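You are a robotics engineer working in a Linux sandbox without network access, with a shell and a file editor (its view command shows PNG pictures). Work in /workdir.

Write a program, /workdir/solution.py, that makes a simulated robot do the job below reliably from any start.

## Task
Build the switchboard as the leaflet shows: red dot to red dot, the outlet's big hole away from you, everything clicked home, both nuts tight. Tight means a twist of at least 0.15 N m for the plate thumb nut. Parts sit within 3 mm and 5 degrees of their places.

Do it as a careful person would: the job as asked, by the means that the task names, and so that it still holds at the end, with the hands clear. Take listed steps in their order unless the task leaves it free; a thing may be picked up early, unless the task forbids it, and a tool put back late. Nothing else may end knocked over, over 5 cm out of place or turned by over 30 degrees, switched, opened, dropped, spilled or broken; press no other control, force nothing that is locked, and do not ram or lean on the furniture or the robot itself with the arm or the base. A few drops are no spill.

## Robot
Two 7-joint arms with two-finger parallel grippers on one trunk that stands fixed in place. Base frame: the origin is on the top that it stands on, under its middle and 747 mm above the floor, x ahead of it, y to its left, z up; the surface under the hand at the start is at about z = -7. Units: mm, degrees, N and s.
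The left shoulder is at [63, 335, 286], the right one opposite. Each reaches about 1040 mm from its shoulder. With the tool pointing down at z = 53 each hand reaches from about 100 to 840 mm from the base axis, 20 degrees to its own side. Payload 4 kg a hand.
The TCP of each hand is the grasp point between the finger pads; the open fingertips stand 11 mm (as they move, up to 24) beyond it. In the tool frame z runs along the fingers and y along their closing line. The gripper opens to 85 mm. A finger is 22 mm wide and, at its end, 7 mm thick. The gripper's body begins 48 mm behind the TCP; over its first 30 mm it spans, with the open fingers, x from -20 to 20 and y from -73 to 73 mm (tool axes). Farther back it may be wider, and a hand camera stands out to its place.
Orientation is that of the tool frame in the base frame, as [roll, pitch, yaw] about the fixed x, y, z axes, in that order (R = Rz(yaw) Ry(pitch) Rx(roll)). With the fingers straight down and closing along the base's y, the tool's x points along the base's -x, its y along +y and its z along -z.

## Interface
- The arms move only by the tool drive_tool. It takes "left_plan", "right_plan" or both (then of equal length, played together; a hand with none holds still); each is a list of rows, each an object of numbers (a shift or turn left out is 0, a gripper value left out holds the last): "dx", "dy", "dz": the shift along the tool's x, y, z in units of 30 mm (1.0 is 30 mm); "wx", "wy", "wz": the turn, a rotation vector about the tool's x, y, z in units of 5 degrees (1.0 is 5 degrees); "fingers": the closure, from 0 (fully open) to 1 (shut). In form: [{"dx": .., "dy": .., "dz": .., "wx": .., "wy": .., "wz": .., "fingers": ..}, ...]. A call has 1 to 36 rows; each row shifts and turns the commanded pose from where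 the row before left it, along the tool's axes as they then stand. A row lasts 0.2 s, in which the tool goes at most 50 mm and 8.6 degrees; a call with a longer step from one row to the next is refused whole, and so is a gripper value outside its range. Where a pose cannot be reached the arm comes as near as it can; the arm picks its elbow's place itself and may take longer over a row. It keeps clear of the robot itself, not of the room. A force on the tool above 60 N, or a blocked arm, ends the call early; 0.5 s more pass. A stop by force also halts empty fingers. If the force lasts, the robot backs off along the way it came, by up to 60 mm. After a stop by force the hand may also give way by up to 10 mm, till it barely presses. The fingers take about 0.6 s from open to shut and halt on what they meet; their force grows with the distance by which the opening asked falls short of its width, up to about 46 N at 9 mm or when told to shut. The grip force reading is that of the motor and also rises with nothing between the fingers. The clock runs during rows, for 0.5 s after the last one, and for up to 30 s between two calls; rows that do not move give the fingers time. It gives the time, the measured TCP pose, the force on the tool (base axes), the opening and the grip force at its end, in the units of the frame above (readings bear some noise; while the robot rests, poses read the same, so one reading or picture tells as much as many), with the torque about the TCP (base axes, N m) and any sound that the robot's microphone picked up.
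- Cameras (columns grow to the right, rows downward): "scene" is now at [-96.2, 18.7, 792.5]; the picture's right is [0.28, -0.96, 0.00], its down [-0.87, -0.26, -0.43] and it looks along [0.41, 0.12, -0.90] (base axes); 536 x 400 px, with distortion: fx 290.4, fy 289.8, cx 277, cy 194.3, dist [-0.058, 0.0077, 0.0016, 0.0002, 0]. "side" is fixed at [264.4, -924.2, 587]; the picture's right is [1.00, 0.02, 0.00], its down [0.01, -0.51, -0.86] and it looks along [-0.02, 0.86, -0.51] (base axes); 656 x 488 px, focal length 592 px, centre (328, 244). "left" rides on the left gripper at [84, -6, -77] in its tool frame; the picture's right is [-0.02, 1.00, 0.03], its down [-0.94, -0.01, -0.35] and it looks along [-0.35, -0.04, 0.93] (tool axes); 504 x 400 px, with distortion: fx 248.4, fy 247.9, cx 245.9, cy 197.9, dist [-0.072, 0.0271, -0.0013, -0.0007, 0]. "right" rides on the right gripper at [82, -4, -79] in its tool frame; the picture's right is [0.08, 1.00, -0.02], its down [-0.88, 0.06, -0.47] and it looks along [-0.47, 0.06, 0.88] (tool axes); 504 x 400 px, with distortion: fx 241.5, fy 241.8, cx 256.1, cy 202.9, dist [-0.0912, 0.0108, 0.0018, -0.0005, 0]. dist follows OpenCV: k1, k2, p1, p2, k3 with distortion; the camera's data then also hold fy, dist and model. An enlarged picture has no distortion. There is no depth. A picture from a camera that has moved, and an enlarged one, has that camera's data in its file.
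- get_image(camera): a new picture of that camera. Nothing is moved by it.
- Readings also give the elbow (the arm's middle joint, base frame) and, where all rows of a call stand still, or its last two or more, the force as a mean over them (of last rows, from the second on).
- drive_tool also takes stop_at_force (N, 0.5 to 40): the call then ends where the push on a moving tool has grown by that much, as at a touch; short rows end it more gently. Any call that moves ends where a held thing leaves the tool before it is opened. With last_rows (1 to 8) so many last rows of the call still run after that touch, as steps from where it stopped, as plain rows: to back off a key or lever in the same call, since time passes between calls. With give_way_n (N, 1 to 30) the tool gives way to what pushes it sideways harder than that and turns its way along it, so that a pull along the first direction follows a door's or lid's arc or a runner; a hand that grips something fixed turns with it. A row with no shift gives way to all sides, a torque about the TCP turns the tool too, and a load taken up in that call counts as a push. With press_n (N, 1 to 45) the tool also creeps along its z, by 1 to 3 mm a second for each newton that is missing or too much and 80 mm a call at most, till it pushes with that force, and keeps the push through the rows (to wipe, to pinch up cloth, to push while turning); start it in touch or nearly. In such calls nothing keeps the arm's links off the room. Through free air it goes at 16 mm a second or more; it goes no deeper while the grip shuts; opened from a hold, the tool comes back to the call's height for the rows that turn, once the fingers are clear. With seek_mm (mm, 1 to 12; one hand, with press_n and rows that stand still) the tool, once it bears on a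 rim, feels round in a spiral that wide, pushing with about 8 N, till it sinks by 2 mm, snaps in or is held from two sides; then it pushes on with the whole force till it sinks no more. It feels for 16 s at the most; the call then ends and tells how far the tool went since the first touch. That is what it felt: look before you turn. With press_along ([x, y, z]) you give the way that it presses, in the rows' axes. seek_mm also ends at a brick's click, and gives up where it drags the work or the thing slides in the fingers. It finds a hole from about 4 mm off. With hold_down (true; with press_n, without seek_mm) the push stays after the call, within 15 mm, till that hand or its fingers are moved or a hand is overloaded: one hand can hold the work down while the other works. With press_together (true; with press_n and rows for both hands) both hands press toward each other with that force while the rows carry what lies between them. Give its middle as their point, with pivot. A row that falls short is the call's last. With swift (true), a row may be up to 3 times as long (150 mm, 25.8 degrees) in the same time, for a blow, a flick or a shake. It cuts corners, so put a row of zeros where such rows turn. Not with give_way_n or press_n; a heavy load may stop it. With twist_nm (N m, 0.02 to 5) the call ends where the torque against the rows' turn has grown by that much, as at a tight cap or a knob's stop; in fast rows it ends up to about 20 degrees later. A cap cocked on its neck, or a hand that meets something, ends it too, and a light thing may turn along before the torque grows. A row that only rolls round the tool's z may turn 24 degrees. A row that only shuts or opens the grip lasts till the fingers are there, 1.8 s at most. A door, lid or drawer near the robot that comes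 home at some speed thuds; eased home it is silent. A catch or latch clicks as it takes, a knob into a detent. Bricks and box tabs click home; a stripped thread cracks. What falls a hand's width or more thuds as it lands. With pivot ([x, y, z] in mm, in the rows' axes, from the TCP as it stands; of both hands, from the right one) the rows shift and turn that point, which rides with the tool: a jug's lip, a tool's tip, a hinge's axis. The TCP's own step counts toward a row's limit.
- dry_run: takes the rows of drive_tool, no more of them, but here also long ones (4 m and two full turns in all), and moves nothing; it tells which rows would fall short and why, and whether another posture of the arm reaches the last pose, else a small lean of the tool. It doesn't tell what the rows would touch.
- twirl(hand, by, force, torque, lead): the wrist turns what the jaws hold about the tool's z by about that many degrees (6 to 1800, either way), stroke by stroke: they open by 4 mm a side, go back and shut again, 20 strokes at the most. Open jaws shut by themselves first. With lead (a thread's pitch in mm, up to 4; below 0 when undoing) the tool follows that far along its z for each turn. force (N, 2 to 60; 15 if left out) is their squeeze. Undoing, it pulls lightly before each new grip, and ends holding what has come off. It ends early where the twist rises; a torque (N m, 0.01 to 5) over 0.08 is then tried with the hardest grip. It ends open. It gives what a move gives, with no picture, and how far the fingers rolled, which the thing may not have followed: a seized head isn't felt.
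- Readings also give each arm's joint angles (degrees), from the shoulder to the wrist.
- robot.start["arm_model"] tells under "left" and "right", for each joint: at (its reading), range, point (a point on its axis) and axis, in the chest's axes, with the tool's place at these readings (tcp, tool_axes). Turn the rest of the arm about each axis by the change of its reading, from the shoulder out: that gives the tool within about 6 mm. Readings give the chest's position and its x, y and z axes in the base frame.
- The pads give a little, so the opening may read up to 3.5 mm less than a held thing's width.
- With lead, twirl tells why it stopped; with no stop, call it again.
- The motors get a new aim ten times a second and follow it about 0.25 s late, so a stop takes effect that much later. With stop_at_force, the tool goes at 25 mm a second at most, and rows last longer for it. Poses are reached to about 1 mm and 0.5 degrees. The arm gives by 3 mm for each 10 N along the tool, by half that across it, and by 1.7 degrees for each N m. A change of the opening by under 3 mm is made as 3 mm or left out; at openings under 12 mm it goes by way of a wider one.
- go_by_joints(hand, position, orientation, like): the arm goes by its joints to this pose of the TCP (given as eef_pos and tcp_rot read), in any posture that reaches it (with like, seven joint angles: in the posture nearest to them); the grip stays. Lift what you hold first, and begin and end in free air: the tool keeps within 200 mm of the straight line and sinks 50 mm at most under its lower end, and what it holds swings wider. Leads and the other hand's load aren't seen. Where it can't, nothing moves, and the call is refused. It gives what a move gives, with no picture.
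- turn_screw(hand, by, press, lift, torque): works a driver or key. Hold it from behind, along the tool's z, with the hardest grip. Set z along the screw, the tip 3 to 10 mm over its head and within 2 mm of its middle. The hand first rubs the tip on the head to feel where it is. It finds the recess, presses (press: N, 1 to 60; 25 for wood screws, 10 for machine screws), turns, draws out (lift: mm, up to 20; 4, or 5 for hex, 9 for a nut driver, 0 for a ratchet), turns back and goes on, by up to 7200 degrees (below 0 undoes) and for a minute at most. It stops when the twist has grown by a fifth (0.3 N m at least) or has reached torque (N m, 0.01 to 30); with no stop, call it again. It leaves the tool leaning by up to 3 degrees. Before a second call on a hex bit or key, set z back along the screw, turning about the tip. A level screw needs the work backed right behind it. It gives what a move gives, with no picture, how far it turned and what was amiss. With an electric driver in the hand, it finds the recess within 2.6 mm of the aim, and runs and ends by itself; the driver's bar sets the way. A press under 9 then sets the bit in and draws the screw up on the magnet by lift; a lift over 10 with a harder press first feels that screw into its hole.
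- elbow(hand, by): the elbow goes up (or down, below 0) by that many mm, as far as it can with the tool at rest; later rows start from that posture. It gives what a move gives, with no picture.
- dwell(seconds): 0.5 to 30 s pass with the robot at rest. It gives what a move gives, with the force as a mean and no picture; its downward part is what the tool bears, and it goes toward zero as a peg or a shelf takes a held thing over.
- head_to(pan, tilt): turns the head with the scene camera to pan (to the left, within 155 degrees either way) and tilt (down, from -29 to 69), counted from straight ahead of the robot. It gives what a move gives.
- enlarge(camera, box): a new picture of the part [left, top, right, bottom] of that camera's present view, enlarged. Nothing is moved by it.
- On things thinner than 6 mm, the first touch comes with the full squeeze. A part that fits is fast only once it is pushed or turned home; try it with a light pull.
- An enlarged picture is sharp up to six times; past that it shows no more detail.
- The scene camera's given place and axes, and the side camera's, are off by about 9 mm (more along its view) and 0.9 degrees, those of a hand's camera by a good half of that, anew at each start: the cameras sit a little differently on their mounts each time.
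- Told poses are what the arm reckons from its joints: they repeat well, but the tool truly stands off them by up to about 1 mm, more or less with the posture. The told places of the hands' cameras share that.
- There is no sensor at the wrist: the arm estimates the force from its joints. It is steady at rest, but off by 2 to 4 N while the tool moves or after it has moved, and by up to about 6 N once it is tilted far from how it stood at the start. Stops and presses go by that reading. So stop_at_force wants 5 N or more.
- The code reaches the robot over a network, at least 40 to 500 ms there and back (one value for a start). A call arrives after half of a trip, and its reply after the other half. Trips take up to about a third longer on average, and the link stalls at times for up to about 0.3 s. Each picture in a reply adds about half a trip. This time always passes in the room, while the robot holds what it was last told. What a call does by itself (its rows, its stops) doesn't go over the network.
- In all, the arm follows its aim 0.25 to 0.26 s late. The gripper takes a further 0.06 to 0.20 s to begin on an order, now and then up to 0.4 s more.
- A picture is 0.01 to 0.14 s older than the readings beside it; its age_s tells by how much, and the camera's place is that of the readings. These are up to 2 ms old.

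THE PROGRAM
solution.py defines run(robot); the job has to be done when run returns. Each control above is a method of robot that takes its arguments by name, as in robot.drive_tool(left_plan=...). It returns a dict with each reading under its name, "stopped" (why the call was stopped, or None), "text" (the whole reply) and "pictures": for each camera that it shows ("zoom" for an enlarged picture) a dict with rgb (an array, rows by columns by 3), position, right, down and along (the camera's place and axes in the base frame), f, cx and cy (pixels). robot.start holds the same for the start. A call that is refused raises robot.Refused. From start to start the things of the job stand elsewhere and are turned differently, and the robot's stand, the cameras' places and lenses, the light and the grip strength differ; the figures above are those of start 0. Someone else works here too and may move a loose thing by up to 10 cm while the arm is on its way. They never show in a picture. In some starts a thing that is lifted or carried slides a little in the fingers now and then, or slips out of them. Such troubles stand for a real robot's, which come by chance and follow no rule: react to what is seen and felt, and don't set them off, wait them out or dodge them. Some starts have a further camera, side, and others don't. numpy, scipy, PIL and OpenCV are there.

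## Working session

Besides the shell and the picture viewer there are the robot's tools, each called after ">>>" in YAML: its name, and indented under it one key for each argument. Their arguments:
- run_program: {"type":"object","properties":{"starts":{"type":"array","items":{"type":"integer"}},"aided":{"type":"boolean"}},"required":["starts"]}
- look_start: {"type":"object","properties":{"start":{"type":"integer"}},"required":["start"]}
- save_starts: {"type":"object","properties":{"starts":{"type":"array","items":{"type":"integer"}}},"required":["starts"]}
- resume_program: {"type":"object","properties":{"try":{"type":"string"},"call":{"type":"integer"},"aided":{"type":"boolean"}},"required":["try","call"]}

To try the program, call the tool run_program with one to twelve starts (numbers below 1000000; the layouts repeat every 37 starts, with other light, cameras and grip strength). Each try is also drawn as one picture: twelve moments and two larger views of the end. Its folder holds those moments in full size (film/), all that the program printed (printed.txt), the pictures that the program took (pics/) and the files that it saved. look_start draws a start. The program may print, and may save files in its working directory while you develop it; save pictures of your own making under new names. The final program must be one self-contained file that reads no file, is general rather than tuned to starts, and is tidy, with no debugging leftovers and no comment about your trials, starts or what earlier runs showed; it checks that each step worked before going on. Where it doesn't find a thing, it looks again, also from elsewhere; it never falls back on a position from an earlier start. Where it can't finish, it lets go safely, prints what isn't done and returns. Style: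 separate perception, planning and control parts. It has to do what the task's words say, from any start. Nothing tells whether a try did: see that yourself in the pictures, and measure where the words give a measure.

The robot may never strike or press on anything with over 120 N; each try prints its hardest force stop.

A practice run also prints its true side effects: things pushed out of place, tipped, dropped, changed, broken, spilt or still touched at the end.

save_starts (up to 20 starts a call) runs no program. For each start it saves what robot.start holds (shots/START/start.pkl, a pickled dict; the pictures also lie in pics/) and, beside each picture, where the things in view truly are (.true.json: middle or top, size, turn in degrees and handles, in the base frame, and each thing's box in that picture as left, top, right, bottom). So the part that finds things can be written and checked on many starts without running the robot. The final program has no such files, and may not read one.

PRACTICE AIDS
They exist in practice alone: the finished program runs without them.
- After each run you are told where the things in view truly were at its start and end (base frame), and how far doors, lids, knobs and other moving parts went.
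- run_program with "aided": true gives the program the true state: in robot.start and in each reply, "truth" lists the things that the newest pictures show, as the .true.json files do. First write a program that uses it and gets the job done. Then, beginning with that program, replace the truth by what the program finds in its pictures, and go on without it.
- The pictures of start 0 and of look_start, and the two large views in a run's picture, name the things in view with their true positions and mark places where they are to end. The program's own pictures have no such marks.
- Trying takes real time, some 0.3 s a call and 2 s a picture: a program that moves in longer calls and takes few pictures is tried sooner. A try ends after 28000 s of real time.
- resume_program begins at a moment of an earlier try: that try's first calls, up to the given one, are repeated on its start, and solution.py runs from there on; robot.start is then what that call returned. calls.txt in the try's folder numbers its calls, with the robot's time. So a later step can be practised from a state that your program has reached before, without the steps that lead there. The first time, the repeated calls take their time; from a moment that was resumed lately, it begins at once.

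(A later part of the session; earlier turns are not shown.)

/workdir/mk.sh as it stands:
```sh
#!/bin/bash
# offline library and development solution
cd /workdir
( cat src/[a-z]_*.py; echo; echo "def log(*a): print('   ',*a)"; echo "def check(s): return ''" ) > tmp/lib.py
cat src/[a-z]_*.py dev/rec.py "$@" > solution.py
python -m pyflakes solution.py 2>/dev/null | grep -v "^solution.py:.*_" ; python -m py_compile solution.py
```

```bash
cd /workdir && cat dev/rec.py dev/mkresume.py tmp/x_cap.py tmp/x_drop3.py; cat src/h_scene.py
```

```text
# ---- development only: log and record views
import sys as _sys, pickle as _pickle, time as _time, builtins as _b, resource as _res, traceback as _tb
_out=open('out.txt','w',buffering=1); np.set_printoptions(suppress=True,precision=1,linewidth=200)
_LINK=[None];_VIEWS=open('views.pkl','wb');_N=[0];_TRUTH=[[]];_CREW=[None]
_NAME={'fuse module':'fuse','indicator module':'indicator','outlet module':'outlet','switch module':'switch','bell push module':'bell push','fan regulator module':'regulator','fuse carrier':'carrier','regulator cap':'cap','plate thumb nut':'nut','module grid':'grid','face plate':'plate'}
_CAP=[4500,7,0]
_acc=Fitter.accept
def _ac(self,part,step): _acc(self,part,step);_CAP[2]=0;log('ACCEPT',step.name)
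Fitter.accept=_ac
def log(*a):
    t=_LINK[0].reading['time'] if _LINK[0] else 0
    _b.print(f'[{t:.0f} c{_N[0]}]',*a,file=_out)
def print(*a):
    log('PRINT',*a);_CAP[2]+=1
    if _sys.exception() and not isinstance(_sys.exception(),Trouble): log(_tb.format_exc())
    if not str(a[0]).startswith('Trying'): _b.print(*a)
def check(s):
    m=apply(s.pose,s.kind.middle)
    if not _TRUTH[0]: return ''
    t=min(_TRUTH[0],key=lambda t:norm(m-t['centre']));n=_NAME.get(t['name'],t['name'])
    return f"T{'' if n==s.kind.name else ' WRONG '+n} {m-t['centre']} tilt {t.get('tilt')}" if norm(m-t['centre'])<25 else 'T none'
_call=Link.call
def _c(self,control,**k):
    _LINK[0]=self;_N[0]+=1
    if self.reading['time']>_CAP[0] or _CAP[2]>_CAP[1]: raise SystemExit('dev cap')
    try: r=_call(self,control,**k)
    except Trouble as e: log(' REFUSED',str(e)[:200]);raise
    self.last=r
    if r.get('truth') is not None and r.get('pictures'):
        t=r['truth'];_TRUTH[0]=t['things'] if isinstance(t,dict) else t
    if control not in('enlarge','get_image','dry_run'):
        ex=[x[:230] for x in r['text'].split('\n') if x and not x.startswith(('left_','right_','chest','head pan','time','left j','right j','truth','stops so far'))]
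        if ex: log('  ..',*ex)
    return r
Link.call=_c
_photo=Arm.photograph
def _p(self,*a,**k):
    v=_photo(self,*a,**k);v.id=_N[0];r=self.link.last
    cv2.imwrite(f'v{v.id:04d}.png',v.rgb[...,::-1],[cv2.IMWRITE_PNG_COMPRESSION,1])
    f=_sys._getframe(1);tag=[]
    while f and len(tag)<8: tag.append(f.f_code.co_name);f=f.f_back
    sc=_CREW[0].scene if _CREW[0] else None
    _pickle.dump(dict(id=v.id,arm=self.name,tag=tag,pic={k:x for k,x in r['pictures']['zoom'].items() if k!='rgb'},tool=self.pose,width=self.width,joints=self.joints,pose=v.pose,args=a,truth=r.get('truth'),time=self.link.reading['time'],
      load=self.load and (self.load.kind.name,self.load.within),scale=sc and sc.box.kind.scale,level=sc and sc.level,parts=sc and [(p.kind.name,p.pose,p.fitted) for p in sc.parts],palette=self.palette and vars(self.palette)),_VIEWS);_VIEWS.flush()
    return v
Arm.photograph=_p
_move=Arm.move
def _m(self,*a,**k):
    try: _move(self,*a,**k)
    finally: log(' mv',self.name,_sys._getframe(1).f_code.co_name,len(a),self.pose[:3,3],'err',self.pose[:3,3]-a[-1][:3,3],'%.2f'%gap(self.pose,a[-1])[1],self.joints.astype(int))
Arm.move=_m
_tp=Arm.take_posture
def _t(self,p):
    _tp(self,p);log(' posture',self.name,self.joints.astype(int),'err',self.pose[:3,3]-p[:3,3])
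Arm.take_posture=_t
_cf=Arm.can_follow
def _f(self,poses):
    r=_cf(self,poses)
    if not r: log(' NOFOLLOW',self.name,len(poses),poses[-1][:3,3],str(self.link.last.get(f'{self.name} hand would fall short'))[:200])
    return r
Arm.can_follow=_f
_ci=Crew.__init__
def _i(self,link,wall): _ci(self,link,wall);_CREW[0]=self;np.save('wall.npy',wall);log('WALL',heading(wall[:3,0]),norm(wall[:3,3]),[a.parking for a in self.arms])
Crew.__init__=_i
def _state(name):
    c=_CREW[0];sc=c.scene
    _pickle.dump(dict(call=_N[0],scale=sc.box.kind.scale,level=sc.level,parts=[(p.kind.name,p.pose,p.fitted) for p in sc.parts],lost=[(p.kind.name,p.pose,p.fitted) for p in sc.lost],working=c.working and c.working.name,
      arms={a.name:dict(mount=a.calibration.mount,zeros=a.calibration.zeros,palette=vars(a.palette),aim=a.aim,joints=a.joints,lens=a.lens.pose) for a in c.arms}),open(name,'wb'))
_adv=Fitter.advance
def _a(self,part,step,whim):
    if not hasattr(self,'saved'):
        self.saved=1;np.savez_compressed('maps.npz',furniture=self.scene.furniture,top=self.scene.top,free=self.scene.free)
    _state(f's{_N[0]:04d}.pkl')
    log('ADVANCE',step.name,part.middle,'rss',_res.getrusage(0).ru_maxrss//1024,'cpu',round(_time.process_time()))
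    return _adv(self,part,step,whim)
Fitter.advance=_a
_cov=open('cov.txt','w',buffering=1);_mon=_sys.monitoring;_mon.use_tool_id(1,'cov');_SRC=open('solution.py').read().split('\n');_FN=run.__code__.co_filename
def _line(code,n):
    if code.co_filename==_FN: _cov.write(code.co_qualname.split('.<')[0]+'|'+_SRC[n-1].strip()+'\n')
    return _mon.DISABLE
_mon.register_callback(1,_mon.events.LINE,_line);_mon.set_events(1,_mon.events.LINE)
_run=run
def run(robot):
    _pickle.dump({k:v for k,v in robot.start.items() if k!='pictures'},open('start.pkl','wb'))
    try: _run(robot)
    except SystemExit: print('DEV CAP')
    except Exception: log(_tb.format_exc());raise
    log('END rss',_res.getrusage(0).ru_maxrss//1024,'cpu',round(_time.process_time()))
"""mkresume.py RUN CALL [extra.py]: solution.py that goes on from a saved state"""
import sys,pickle,base64,zlib,subprocess,numpy as np
run,call=sys.argv[1],int(sys.argv[2]);d=f'/workdir/runs/{run}/'
S=pickle.load(open(d+f's{call:04d}.pkl','rb'));S['start']=pickle.load(open(d+'start.pkl','rb'));S['maps']=dict(np.load(d+'maps.npz'));import os;S['wall']=np.load(d+'wall.npy') if os.path.exists(d+'wall.npy') else np.array([[1,0,0,850],[0,1,0,0],[0,0,1,0],[0,0,0,1.]])
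open('/workdir/tmp/resume.py','w').write('_BLOB='+repr(base64.b64encode(zlib.compress(pickle.dumps(S))))+'''
import base64 as _b64, zlib as _z, types as _ty
def _restore(robot):
    S=_pickle.loads(_z.decompress(_b64.b64decode(_BLOB)))
    _pickle.dump(S['start'],open('start.pkl','wb'))
    for k,v in S['start'].items(): robot.start.setdefault(k,v)
    robot.start.update(robot.dwell(seconds=0.5));_N[0]=S['call']+1
    crew=Crew(Link(robot),S['wall']);sc=crew.scene=Scene.__new__(Scene);sc.level=S['level'];sc.kinds=make_kinds(S['scale'])
    vars(sc).update(S['maps']);sc.parts=[Part(sc.kinds[n],p,f) for n,p,f in S['parts']];sc.lost=[Part(sc.kinds[n],p,f) for n,p,f in S['lost']];sc.box=sc.parts[0];sc.false_places=[]
    for a in crew.arms:
        d=S['arms'][a.name];a.calibration.mount,a.calibration.zeros=d['mount'],d['zeros'];a.palette=_ty.SimpleNamespace(**d['palette']);a.aim=d['aim']
    crew.working=next((a for a in crew.arms if a.name==S['working']),None)
    lookout=Lookout(crew,_ty.SimpleNamespace(wall=S['wall'],level=S['level'],bare=np.zeros(Plan.SHAPE,bool)));return crew,lookout,Fitter(crew,lookout),STEPS[sum(p.fitted for p in sc.parts)-1:]
def _go(robot):
    crew,lookout,fitter,to_do=_restore(robot)
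    for step in to_do[:_COUNT]:
        if not do_step(fitter,step): break
_COUNT=2
def run(robot):
    try: _go(robot)
    except SystemExit: print('DEV CAP')
    except Exception: log(_tb.format_exc());raise
''')
subprocess.run(['./mk.sh','tmp/resume.py',*sys.argv[3:]])
_CAP[1]=14
_tla=truer_look_alike
def truer_look_alike(view,part,kinds):
    r=_tla(view,part,kinds)
    if r: log('TRUER',view.id,part.kind.name,r[0].name,turn_of(inverse(part.pose)@r[1]),round(part.pose[2,2],2))
    return r
_CAP[0]=9000;_CAP[1]=12
_RNG=[None];_drv=Arm.drive
def _drive(self,rows,**o):
    if _RNG[0] is None: _RNG[0]=np.random.default_rng(int(abs(self.lens.told[0,3])*1000))
    if self.load and not o and len(rows)>1 and 'fingers' not in rows[0] and _RNG[0].uniform()<(0.3 if self.load.kind.long or not self.load.kind.in_row else 0.1)*(1 if len(rows)>9 else 0.4):
        k=_RNG[0].integers(len(rows)//2,len(rows));log('DROP',self.load.kind.name,k,len(rows))
        self.link.call('drive_tool',**{self.name+'_plan':rows[:k]+[dict(rows[k],fingers=max(0,1-(self.width+10)/85))]+rows[k+1:k+3]})
        log('dropped at',self.pose[:3,3])
        _drv(self,[{'fingers':1.}]);self.aim=self.pose;raise Trouble('regripped after forced drop')
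    return _drv(self,rows,**o)
Arm.drive=_drive


class Scene:
    """What is known of the table and of the things on it.

    `parts` lists neither what a hand holds nor what is `lost`. `free` is where parts may be laid down.
    """

    def __init__(self, plan, kinds, box_pose):
        self.level, self.top, self.kinds = plan.level, plan.top, kinds
        self.box = Part(kinds["box"], box_pose, fitted=True)
        self.parts, self.lost, self.false_places = [self.box], [], []
        self.furnish(plan)

    def furnish(self, plan, guesses=()):
        self.furniture = plan.furniture([*self.parts, *guesses])
        self.free = Plan.grown(self.top, -40)
        for part in self.parts:
            self.free &= ~Plan.footprint(part.corners)

    @property
    def tall(self):
        """Where the furniture is higher than a rest."""
        return self.furniture > self.level + 13

    def named(self, name):
        return [part for part in self.parts if part.kind.name == name]

    def loose(self, name):
        return [part for part in self.named(name) if not part.fitted]

    def surplus(self, name):
        """How many more parts of a kind are known than the kit has."""
        return len(self.named(name)) - sum(step.name == name for step in STEPS)

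    @property
    def small_kinds(self):
        """The kinds of the small parts that are still to be fitted."""
        return [kind for name, kind in self.kinds.items()
                if not kind.long and len(self.loose(name)) > self.surplus(name)]

    def missing(self, long):
        return [kind for name, kind in self.kinds.items() if kind.long == long and self.surplus(name) < 0]

    def note(self, sighting):
        """Adds the part of a sighting if that is to be believed, and tells whether it is."""
        log('note', sighting.kind.name, apply(sighting.pose, sighting.kind.middle), round(angle_between(sighting.pose[:3, 2], UP)), f'm {sighting.match:.2f} s {sighting.support:.2f}', check(sighting))
        part = Part(sighting.kind, sighting.pose)
        believed = (sighting.likely and Plan.at(self.furniture, part.middle) < part.middle[2] + 100
                    and not any(other.fitted and part.overlap(other) > 0.05 for other in self.parts))
        self.parts += [part] * int(believed)
        return believed

    def reconsider(self, name):
        """Takes a module of which there is one too many, and whose face isn't up, for a missing one of its size."""
        kind = self.kinds[name]
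        doubtful = [part for part in self.parts if not part.fitted and self.surplus(part.kind.name) > 0
                    and np.array_equal(part.kind.grip_size, kind.grip_size) and part.pose[2, 2] < 0.9]
        for part in doubtful[:1]:
            part.kind = kind

    def lose(self, part):
        self.parts = [other for other in self.parts if other is not part]
        self.lost = [other for other in self.lost if other is not part] + [part]

    def heights(self, without=None):
        heights = self.furniture.copy()
        for part in self.parts:
            if part is not without:
                stand_on(heights, part.pose, part.kind.solids)
        return heights

    def supports(self):
        """The heights at which a small part would come to lie. It doesn't pass through the grid's windows."""
        heights = cv2.medianBlur(self.heights(), 5)
        for grid in self.named("grid"):
            stand_on(heights, grid.pose, [Solid(grid.kind.corners, "grey")])
        return heights

    def dress(self, views, *without):
        """Tells the views which known things they may show."""
        for view in views:
            view.others = [(part.pose, part.kind.solids) for part in self.parts if part not in without]
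        return views

    def seat(self, step):
        """The pose of a step's part when it is fitted."""
        base = self.named(step.base)[0]
        return base.pose @ shift(step.x * base.kind.scale, 0, step.z * base.kind.scale)

    def part_in(self, step):
        """The part that is nearest to a step's seat, among those of its kind."""
        return min(self.named(step.name), key=lambda part: gap(part.pose, self.seat(step))[0])

    def align(self, views, base):
        """Corrects the pose of the box, or of the grid with all that is clicked into it, from some views.

        Edges across the row lie close together, so the fit is begun from several places along it.
        """
        base = self.named(base)[0]
        clicked = [step.name for step in STEPS if step.clicks and step.base == base.kind.name]
        group = [base] + [part for part in self.parts if part.fitted and part.kind.name in clicked]
        solids = [solid.moved(inverse(base.pose) @ part.pose) for part in group for solid in part.kind.solids]
        self.dress(views, *group)
        fit = max((Fit(views, solids, start, (1.5, 1.5, 0.3, 0, 0, 0.4), (2.0, 1.0, 0.6), start)
                   for start in [base.pose, *(self.box.pose @ shift(x) for x in (-1.2, 0, 1.2))]),
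                  key=lambda fit: fit.support - 0.02 * gap(fit.pose, self.box.pose)[0] ** 2)
        log('align', base.kind.name, (inverse(base.pose) @ fit.pose)[:3, 3], round(turn_of(inverse(base.pose) @ fit.pose)[2], 2), round(fit.support, 2), fit.count)
        if fit.support > 0.5:
            change = fit.pose @ inverse(base.pose)
            for part in self.parts if base is self.box else group:
                part.pose = change @ part.pose if part.fitted else part.pose
        return fit.support > 0.5

    def forget_moved(self, views):
        """Drops the loose parts that the views show to be no longer at their places."""
        for part in [part for part in self.parts if not part.fitted]:
            showing = [view for view in views if view.shows(view.project(part.corners), 2).mean() > 0.7
                       and angle_between(view.eye - part.middle, UP) < 50]
            if showing:
                view = min(showing, key=lambda view: norm(view.eye - part.middle))
                score, area = Evidence(*self.dress([view], part)).score(part.kind, part.pose)
                log('still', part.kind.name, round(score / max(area, 1), 2))
                if area > 200 and score < 0.25 * area:
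                    self.lose(part)

    def odd_places(self, views):
        """Points of the table, or of things on it, where the views show something like a missing small part."""
        kinds, points = self.missing(long=False), Plan.points()
        points[..., 2] = self.supports()
        odd = Plan.blend(self.dress(views), points + 12 * UP, lambda view: [Evidence(view).oddness(kinds)])[0]
        trunk = Plan.grown(stand_on(np.full(Plan.SHAPE, -9, np.float32), np.eye(4), STANDS) > 0, 8)
        odd = cv2.GaussianBlur(odd * (Plan.grown(self.top, -10) & ~self.tall & ~trunk), (0, 0), 6 / Plan.CELL)
        odd *= np.interp(Plan.depth_in(self.top & ~(self.tall & ~trunk)), (0, 70), (0.45, 1))
        for place in self.false_places:
            odd[norm(points[..., :2] - place[:2]) < 30] *= 0.4
        places = []
        while odd.max() > 0.13 and len(places) < 24:
            cell = np.unravel_index(odd.argmax(), odd.shape)
            distance = norm(points[..., :2] - points[cell][:2])
            weights = np.maximum(odd - 0.4 * odd[cell], 0)[distance < 26]
            places.append(np.append(np.average(points[distance < 26], 0, weights)[:2], points[cell][2]))
            log('odd', places[-1], round(float(odd[cell]), 2))
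            odd *= ramp(norm(points[..., :2] - places[-1][:2]), 28, 48)
        return places


def rough_scene(plan):
    """A scene with the box alone, taken a little larger than usual, where a plan shows it."""
    kinds = make_kinds(1.04)
    pose = plan.locate(kinds["box"], plan.top)
    return Scene(plan, kinds, shift(z=plan.level + BOARD_HEIGHT + BOX_HEIGHT) @ pose)
```

```bash
cd /workdir && sed -n '80,306p' src/n_plan.py; grep -n "plate\|BOX_\|BOARD_" src/b_solid.py
```

```text
        slant = abs(closing @ pose[2, :3])
        if slant > STEEP or (abs(lean) > 25 and (kind.long or off_centre)):
            continue
        up = unit(pose[2, :3] - closing * (closing @ pose[2, :3]))
        aside = np.cross(up, closing)
        if abs(offset) > (size @ np.abs(aside) / 2 + 1.5 if kind.turns else 8) or (kind.middle - middle) @ up > 15:
            continue
        tool = np.eye(4)
        tool[:3, :3] = np.column_stack([aside, closing, -up]) @ turn(y=lean)[:3, :3]
        tip = middle + 6 * tool[:3, 2] + offset * aside
        normals = [up, -np.sign(lean) * aside] if abs(lean) > 25 else [up]
        limits = [(normal, np.min(kind.corners @ normal) + 2) for normal in normals]
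        if up[2] > 0.8 and abs(lean) <= 30:
            limits = [(UP, kind.lowest)]
            tip[0] += 2.5 * kind.in_row  # keeps the pads off the module that was fitted before
        for normal, level in limits:
            tip += normal * max(level - normal @ tip + PAD * abs(normal @ tool[:3, 0]), 0)
        tool[:3, 3] = tip - tip_reach(size[axis]) * tool[:3, 2]
        depth = (middle - tip) @ up + size[np.abs(up).argmax()] / 2
        leeway = 3 if kind.long else max(5, off_centre * (depth - 7))
        cost = leans[lean] + hold_cost + abs(offset) / (12 if kind.long else 1.5) + 15 * slant
        yield Grasp(kind, pose @ tool, inverse(tool), size[axis], leeway, cost)


def clear_grasps(room, part, off_centre=False):
    """The grasps for which the hand has room, if need be less open or a little higher."""
    clear, ducked = [], under_foot(part.middle)
    for width, group in itertools.groupby(sorted(grasps(part, off_centre), key=lambda g: g.width), lambda g: g.width):
        group = list(group)
        poses = np.array([grasp.pose for grasp in group])
        openings = np.minimum(width + np.array([20, 13, 7]), 85)
        shut, *opened = (np.minimum(room.finger_room(poses, span, 2, ducked) - 1, room.hand_room(poses, span, ducked))
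                         for span in (width, *openings))
        lacks = -np.array(opened).clip(max=np.minimum(shut, 0))
        costs = np.where(lacks < [grasp.leeway for grasp in group], 2 * lacks + [[0], [1.5], [5]], np.inf)
        for grasp, lack, cost in zip(group, lacks.T, costs.T):
            if cost.min() < np.inf:
                grasp.opening, grasp.cost, grasp.ducked = openings[cost.argmin()], grasp.cost + cost.min(), ducked
                grasp.raise_by(lack[cost.argmin()])
                clear.append(grasp)
    return clear


def reach_costs(arm, poses, above=50.0):
    """Postures for tool poses, and what it costs to be there and somewhat higher."""
    postures, strain = arm.model.postures(poses)
    return postures, 0.12 * np.maximum(strain, arm.model.postures(shift(z=above) @ poses)[1])


def turns_to_go(poses):
    """Quarter turns that a part needs to stand upright."""
    return np.rint(angle_between(poses[..., :3, 2], UP) / 90)


# A final move fits the part. With a relay, which is the other hand's move, the place is where the hands meet.
Move = collections.namedtuple("Move", "cost arm grasp place final relay", defaults=[None])
MEETING_POINT = (420, 0, 370)


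class Planner:
    """Finds the next move of a part toward its seat: straight there, or by way of a free spot on the table."""

    def __init__(self, crew, part, seat):
        self.crew, self.part, self.seat, self.kind = crew, part, seat, part.kind
        self.room = Room(crew.scene, part)

    def moves(self, whim):
        """Moves that bring the part on: the best, then ones with other grasps. With more whim they vary more."""
        for off_centre in (False, True):
            yield from self._moves_with(clear_grasps(self.room, self.part, off_centre), whim)

    def _moves_with(self, choice, whim):
        for grasp, extra in zip(choice, np.random.default_rng(whim).uniform(0, 3, len(choice))):
            grasp.cost += extra * max(whim - 1, 0)
        for attempt in range(12):
            fitting = (self._fitting_moves(choice) or self._relay_moves(choice)) if attempt < 5 else []
            move = next(iter(fitting or filter(self._leads_on, self._table_moves(choice))), None)
            if not move:
                break
            yield move
            for grasp in choice:
                turned_by = angle_between(grasp.pose[:3, :3].T, move.grasp.pose[:3, :3].T)
                grasp.cost += 3 * (turned_by[2] < 8) + 10 * (turned_by.max() < 3)

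    def drags(self, whim):
        """Ways to draw the part, or a long one's end, into the open with shut fingertips: arm, first and last pose."""
        end = self.kind.solids[whim & 2]
        corners = apply(self.part.pose, end.corners) if self.kind.long else self.part.corners
        middle, heights = (corners.min(axis=0) + corners.max(axis=0)) / 2, corners[:, 2]
        space = Plan.depth_in(self.room.heights < heights.min() + 4)
        ways = turns(np.outer(np.arange(0, 360, 15), UP))[:, :3, 0] * 32
        way = max(ways, key=lambda way: np.sqrt(Plan.at(space, middle + np.outer((0.25, 0.5, 1), way))).sum())
        angles = np.array(list(itertools.product(range(0, 360, 30), (0, 15, -15, 30, -30, 45, -45))))
        touch = middle + unit(way) * self.kind.size.min() * (0.1, 0.4)[whim % 2]
        starts = np.array([pointing_down([*touch[:2], heights.max()], azimuth, lean)
                           @ shift(PAD * np.sign(lean), 0, -tip_reach(0)) for azimuth, lean in angles])
        costs = 0.1 * np.abs(angles[:, 1]) + np.random.default_rng(whim).uniform(0, whim, len(starts))
        for poses in (starts, shift(*way / 2) @ starts, shift(*way) @ starts):
            costs[(self.room.finger_room(poses, 0) < 1) | (self.room.hand_room(poses, 0) < 0)] = np.inf
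        for arm in self.crew.by_ease(middle):
            total = costs + reach_costs(arm, starts)[1] + reach_costs(arm, shift(*way) @ starts)[1]
            for i in np.argsort(total)[:min(np.isfinite(total).sum(), 5)]:
                yield arm, starts[i], shift(*way) @ starts[i]

    def places_aside(self, arm):
        """Poses at which the arm can lay down the part that it holds, if need be on an edge."""
        arm.load.pose = arm.pose
        for lying in [*sorted(ways_to_lie(arm.load), key=turns_to_go), lying_like(self.part.pose, self.kind)]:
            yield from (place for _, place in self.spots(arm, arm.load, arm.joints, lying))

    def _picks(self, choice):
        """For each arm the grasps that it reaches, with postures and costs."""
        for arm in self.crew.arms if choice else ():
            postures, costs = reach_costs(arm, np.array([grasp.pose for grasp in choice]))
            costs += [grasp.cost for grasp in choice] + 0.3 * arm.model.effort(arm.joints, postures)
            order = np.argsort(costs)[:np.isfinite(costs).sum()]
            if len(order):
                yield arm, [choice[i] for i in order], postures[order], costs[order] + (arm is not self.crew.working)

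    def _fitting_moves(self, choice):
        moves = []
        for arm, held, postures, costs in self._picks([grasp for grasp in choice if grasp.suits_seat]):
            for angle in (0,) if self.kind.turns else (45,) if self.kind.name == "nut" else (-30, 0, 30):
                place = self.seat @ turn(z=angle)
                goals = place @ inverse(np.array([grasp.within for grasp in held]))
                ends, more = reach_costs(arm, goals)
                more += 0.5 * arm.model.effort(postures, ends)
                if self.kind.name == "nut":
                    more += 0.1 * np.maximum(-40 - ends[:, 6], 0)  # leaves the wrist room to screw
                fits = np.isfinite(more) & (self.room.hand_room(goals, held[0].width + 10) > 0)
                moves += [Move(costs[i] + more[i], arm, held[i], place, True) for i in np.flatnonzero(fits)]
        return sorted(moves, key=lambda move: move.cost)

    def _relay_moves(self, choice):
        """Moves for a long part on its edge or face down: one hand holds it out, the other takes it and fits it."""
        if not self.kind.long or self.part.pose[2, 2] > STEEP:
            return []
        seated = [grasp for grasp in clear_grasps(self.room, Part(self.kind, self.seat)) if grasp.suits_seat]
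        moves = []
        for gives, takes, roll in itertools.product(self._picks(choice), self._picks(seated), (0, 180)):
            meeting = shift(*MEETING_POINT) @ turn(x=90 * gives[0].side) @ turn(z=roll)
            for give, take in itertools.product(self._moves_to(meeting, *gives), self._moves_to(meeting, *takes)):
                if give.arm is not take.arm and abs(give.grasp.along - take.grasp.along) > 48:
                    moves.append(give._replace(cost=give.cost + take.cost,
                                               relay=take._replace(place=self.seat, final=True)))
        moves.sort(key=lambda move: move.cost)
        return list(itertools.dropwhile(lambda move: move.grasp.distance_to(move.relay.grasp) < 22, moves))

    @staticmethod
    def _moves_to(place, arm, held, postures, costs):
        ends, more = reach_costs(arm, place @ inverse(np.array([grasp.within for grasp in held])))
        costs = costs + more + 0.5 * arm.model.effort(postures, ends)
        return [Move(cost, arm, grasp, place, False) for cost, grasp in zip(costs, held) if cost < np.inf]

    def _table_moves(self, choice):
        moves = []
        for arm, held, postures, costs in self._picks(choice):
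            options = [(cost + 25 * turns_to_go(lying), grasp, posture, lying)
                       for grasp, posture, cost in zip(held, postures, costs) for lying in ways_to_lie(grasp)]
            options.sort(key=lambda option: option[0])
            for _, group in itertools.groupby(options, lambda option: turns_to_go(option[3])):
                for cost, grasp, posture, lying in itertools.islice(group, 4):
                    moves += [Move(cost + more, arm, grasp, place, False)
                              for more, place in self.spots(arm, grasp, posture, lying)]
        return sorted(moves, key=lambda move: move.cost)[:80]

    def _leads_on(self, move):
        """Whether the part can be fitted, or turned further, from where a move leaves it."""
        choice = clear_grasps(self.room, Part(self.kind, move.place))
        if turns_to_go(move.place) == 0:
            return bool(self._fitting_moves(choice))
        return any(turns_to_go(lying) < turns_to_go(move.place) and cost < 14
                   for _, held, _, costs in self._picks(choice)
                   for grasp, cost in zip(held, costs) for lying in ways_to_lie(grasp))

    def _free_points(self):
        """Free points of the table, with a cost for being cramped or unhandy for an arm that reaches the seat."""
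        scene = self.crew.scene
        space = Plan.depth_in((self.room.heights < scene.level + 1) & scene.free)[::12, ::12]
        points, space = Plan.points(scene.level)[::12, ::12][space > 34], space[space > 34]
        unhandy = []
        for arm in self.crew.arms:
            distance, to_seat = (norm((place - arm.model.shoulder)[..., :2]) for place in (points, self.seat[:3, 3]))
            unhandy.append(0.06 * np.maximum(np.abs(distance - 450) - 130, 0) + 0.1 * max(abs(to_seat - 465) - 215, 0))
        cramped = 0.1 * np.maximum(75 - space, 0) + 0.04 * np.maximum(150 - points[:, 0], 0)
        return points, np.min(unhandy, axis=0) + cramped

    def spots(self, arm, grasp, posture, lying):
        """A few good poses, well apart and with their costs, at which a held part can be laid down so."""
        points, costs = self._free_points
        yaws = np.outer(np.arange(0, 360, 20), UP)
        places = turns(np.tile(yaws, (len(points), 1)), np.repeat(points, len(yaws), axis=0)) @ lying
        goals = places @ inverse(grasp.within)
        ends, more = reach_costs(arm, goals, 30.0)
        costs = np.repeat(costs, len(yaws)) + more + arm.model.effort(posture, ends)
        costs += norm(goals[:, :3, 3] - grasp.pose[:3, 3]) / 150
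        spots = []
        order = np.argsort(costs)[:np.isfinite(costs).sum()]
        for chunk in np.array_split(order, len(order) // 150 + 1) if len(order) else ():
            fits = ((self.room.hand_room(goals[chunk], grasp.opening) > 0)
                    & (self.room.finger_room(goals[chunk], grasp.opening, 6) > -0.5)
                    & (self.room.headroom(apply(places[chunk], self.kind.skin), 12).min(axis=-1) > -1.5))
            for i in chunk[fits]:
                if all(max(np.divide(gap(places[i], place), (120, 70))) > 1 for _, place in spots):
                    spots.append((costs[i], places[i]))
                if len(spots) == 4:
                    return spots
        return spots


def ways_to_lie(grasp):
    """Poses over the origin in which a held part can be laid on a level top without the hand touching it."""
    poses = []
    for face in (np.eye(4), turn(y=90), turn(y=-90), turn(x=90), turn(x=-90), turn(x=180)):
        tool = face @ inverse(grasp.within)
        if abs(tool[2, 1]) < 0.3 and -36 < np.degrees(np.arctan2(tool[2, 0], -tool[2, 2])) < 68:
            poses.append(lying_like(face, grasp.kind))
    return poses


def misfit(part, seat):
    """How far a part's farthest corner is beside its seated place, and how far above it."""
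    twist = heading((inverse(seat) @ part.pose)[:3, 0])
    nearest = min(part.kind.turns or [twist], key=lambda angle: abs(wrap(angle - twist)))
    off = part.corners - apply(seat @ turn(z=nearest), part.kind.corners)
    return norm(off[:, :2]).max(), off[:, 2].max()
114:SHEET, HEAD, BOX_HEIGHT, BOARD_HEIGHT = 8.06, 14.1, 34.3, 11.8
122:         Step("plate", "grid", 0, SHEET, False),
224:    plate = frame_shape((369, 60.5), (285, 41.9), (0, SHEET), "wood")
225:    add("plate", plate + holes, block(369, 60.5, (0, SHEET), ""), 1.5, 19.5, (0, 180), rails(200, 41.9, 60.5))
238:    floor = -BOX_HEIGHT
239:    board = block(413.2, 124.9, (floor - BOARD_HEIGHT, floor), "wood", sharp=True)
```

```bash
cd /workdir && cat > tmp/x_survey.py <<'EOF'
def _adv(self,part,step,whim): raise SystemExit
EOF
./mk.sh tmp/x_survey.py && echo built
```

```text
built
```

>>> resume_program:
  try: "086_start1146"
  call: 1

```text
start 1146: the program ran to its end; ended at 454 s after 269 calls; force stops 0; side effects: none; picture: runs/087_start1146/film.png
truly, at the start (base frame, mm): module grid middle [430.0, -465.0, 9.0], turned 100.0 degrees; face plate middle [425.0, -36.0, 9.0], turned -83.0 degrees; fuse module middle [345.0, -660.0, 6.0], turned 157.0 degrees; indicator module middle [174.0, -14.0, 6.0], turned 79.0 degrees; outlet module middle [65.0, -587.0, 10.0], turned 144.0 degrees; switch module middle [251.0, 53.0, 6.0], turned -20.0 degrees; switch module middle [261.0, -768.0, 6.0], turned -81.0 degrees; switch module middle [234.0, 204.0, 6.0], turned -19.0 degrees; switch module middle [169.0, -458.0, 6.0], turned -121.0 degrees; switch module middle [367.0, 215.0, 6.0], turned 62.0 degrees; bell push module middle [27.0, -116.0, 6.0], turned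 19.0 degrees; fan regulator module middle [124.0, -111.0, 16.0], turned 55.0 degrees; fuse carrier middle [206.0, -675.0, 2.0], turned 116.0 degrees; regulator cap middle [114.0, 114.0, 3.0], turned -102.0 degrees; plate thumb nut middle [228.0, -565.0, 3.0], turned 58.0 degrees; plate thumb nut middle [245.0, -652.0, 3.0], turned 28.0 degrees
truly, at the end (base frame, mm): module grid middle [430.0, -465.0, 9.0], turned 100.0 degrees; face plate middle [425.0, -36.0, 9.0], turned -83.0 degrees; fuse module middle [345.0, -660.0, 6.0], turned 157.0 degrees; indicator module middle [174.0, -14.0, 6.0], turned 79.0 degrees; outlet module middle [65.0, -587.0, 10.0], turned 144.0 degrees; switch module middle [251.0, 53.0, 6.0], turned -20.0 degrees; switch module middle [261.0, -768.0, 6.0], turned -81.0 degrees; switch module middle [234.0, 204.0, 6.0], turned -19.0 degrees; switch module middle [169.0, -458.0, 6.0], turned -121.0 degrees; switch module middle [367.0, 215.0, 6.0], turned 62.0 degrees; bell push module middle [27.0, -116.0, 6.0], turned 19.0 degrees; fan regulator module middle [124.0, -111.0, 16.0], turned 55.0 degrees; fuse carrier middle [206.0, -675.0, 2.0], turned 116.0 degrees; regulator cap middle [114.0, 114.0, 3.0], turned -102.0 degrees; plate thumb nut middle [228.0, -565.0, 3.0], turned 58.0 degrees; plate thumb nut middle [245.0, -652.0, 3.0], turned 28.0 degrees
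DEV CAP
```

```bash
cd /workdir && cp tmp/final_086.py solution.py && d=$(ls -dt runs/* | head -1) && echo $d && ls $d | grep -v "^v0" | tr '\n' ' ' && grep -v " mv \|posture" $d/out.txt | tail -30 | cut -c1-200
```

```text
runs/087_start1146
calls.txt cov.txt film film.png maps.npz out.txt pics printed.txt s0269.pkl solution.py start.pkl views.pkl wall.npy [362 c210] note indicator [174.8 -14.1   6.4] 89 m 0.76 s 0.95 
[370 c216] note regulator [ 124.1 -111.    15.9] 0 m 0.80 s 0.99 
[378 c222] note bell push [  26.9 -115.8    6.4] 87 m 0.76 s 0.93 
[403 c233] note switch [ 170.4 -458.5    7. ] 90 m 0.76 s 0.98 
[410 c239] note nut [ 229.4 -565.3    3.5] 0 m 0.62 s 0.91 
[422 c245] note outlet [  65.8 -587.    10.3] 1 m 0.83 s 1.00 
[429 c251] note nut [ 245.9 -651.7    3.3] 0 m 0.62 s 0.93 
[438 c257] note fuse [ 346.4 -660.3    7.2] 90 m 0.77 s 0.98 
[446 c263] note carrier [ 207.2 -675.4    2.9] 81 m 0.79 s 0.99 
[454 c269] note switch [ 262.1 -768.     6.9] 91 m 0.79 s 0.96 
[454 c269] ADVANCE grid [ 430.7 -465.4    9.2] rss 274 cpu 71
[454 c269] PRINT DEV CAP
[454 c269] Traceback (most recent call last):
  File "solution.py", line 2954, in run
    try: _run(robot)
         ~~~~^^^^^^^
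  File "solution.py", line 2861, in run
    while to_do and do_step(fitter, to_do[0]):
                    ~~~~~~~^^^^^^^^^^^^^^^^^^
  File "solution.py", line 2839, in do_step
    if fitter.advance(parts[troubles // 4 % len(parts)], step, troubles):
       ~~~~~~~~~~~~~~^^^^^^^^^^^^^^^^^^^^^^^^^^^^^^^^^^^^^^^^^^^^^^^^^^^
  File "solution.py", line 2944, in _a
    return _adv(self,part,step,whim)
  File "solution.py", line 2958, in _adv
    def _adv(self,part,step,whim): raise SystemExit
                                   ^^^^^^^^^^^^^^^^
SystemExit

[454 c269] END rss 274 cpu 71
```

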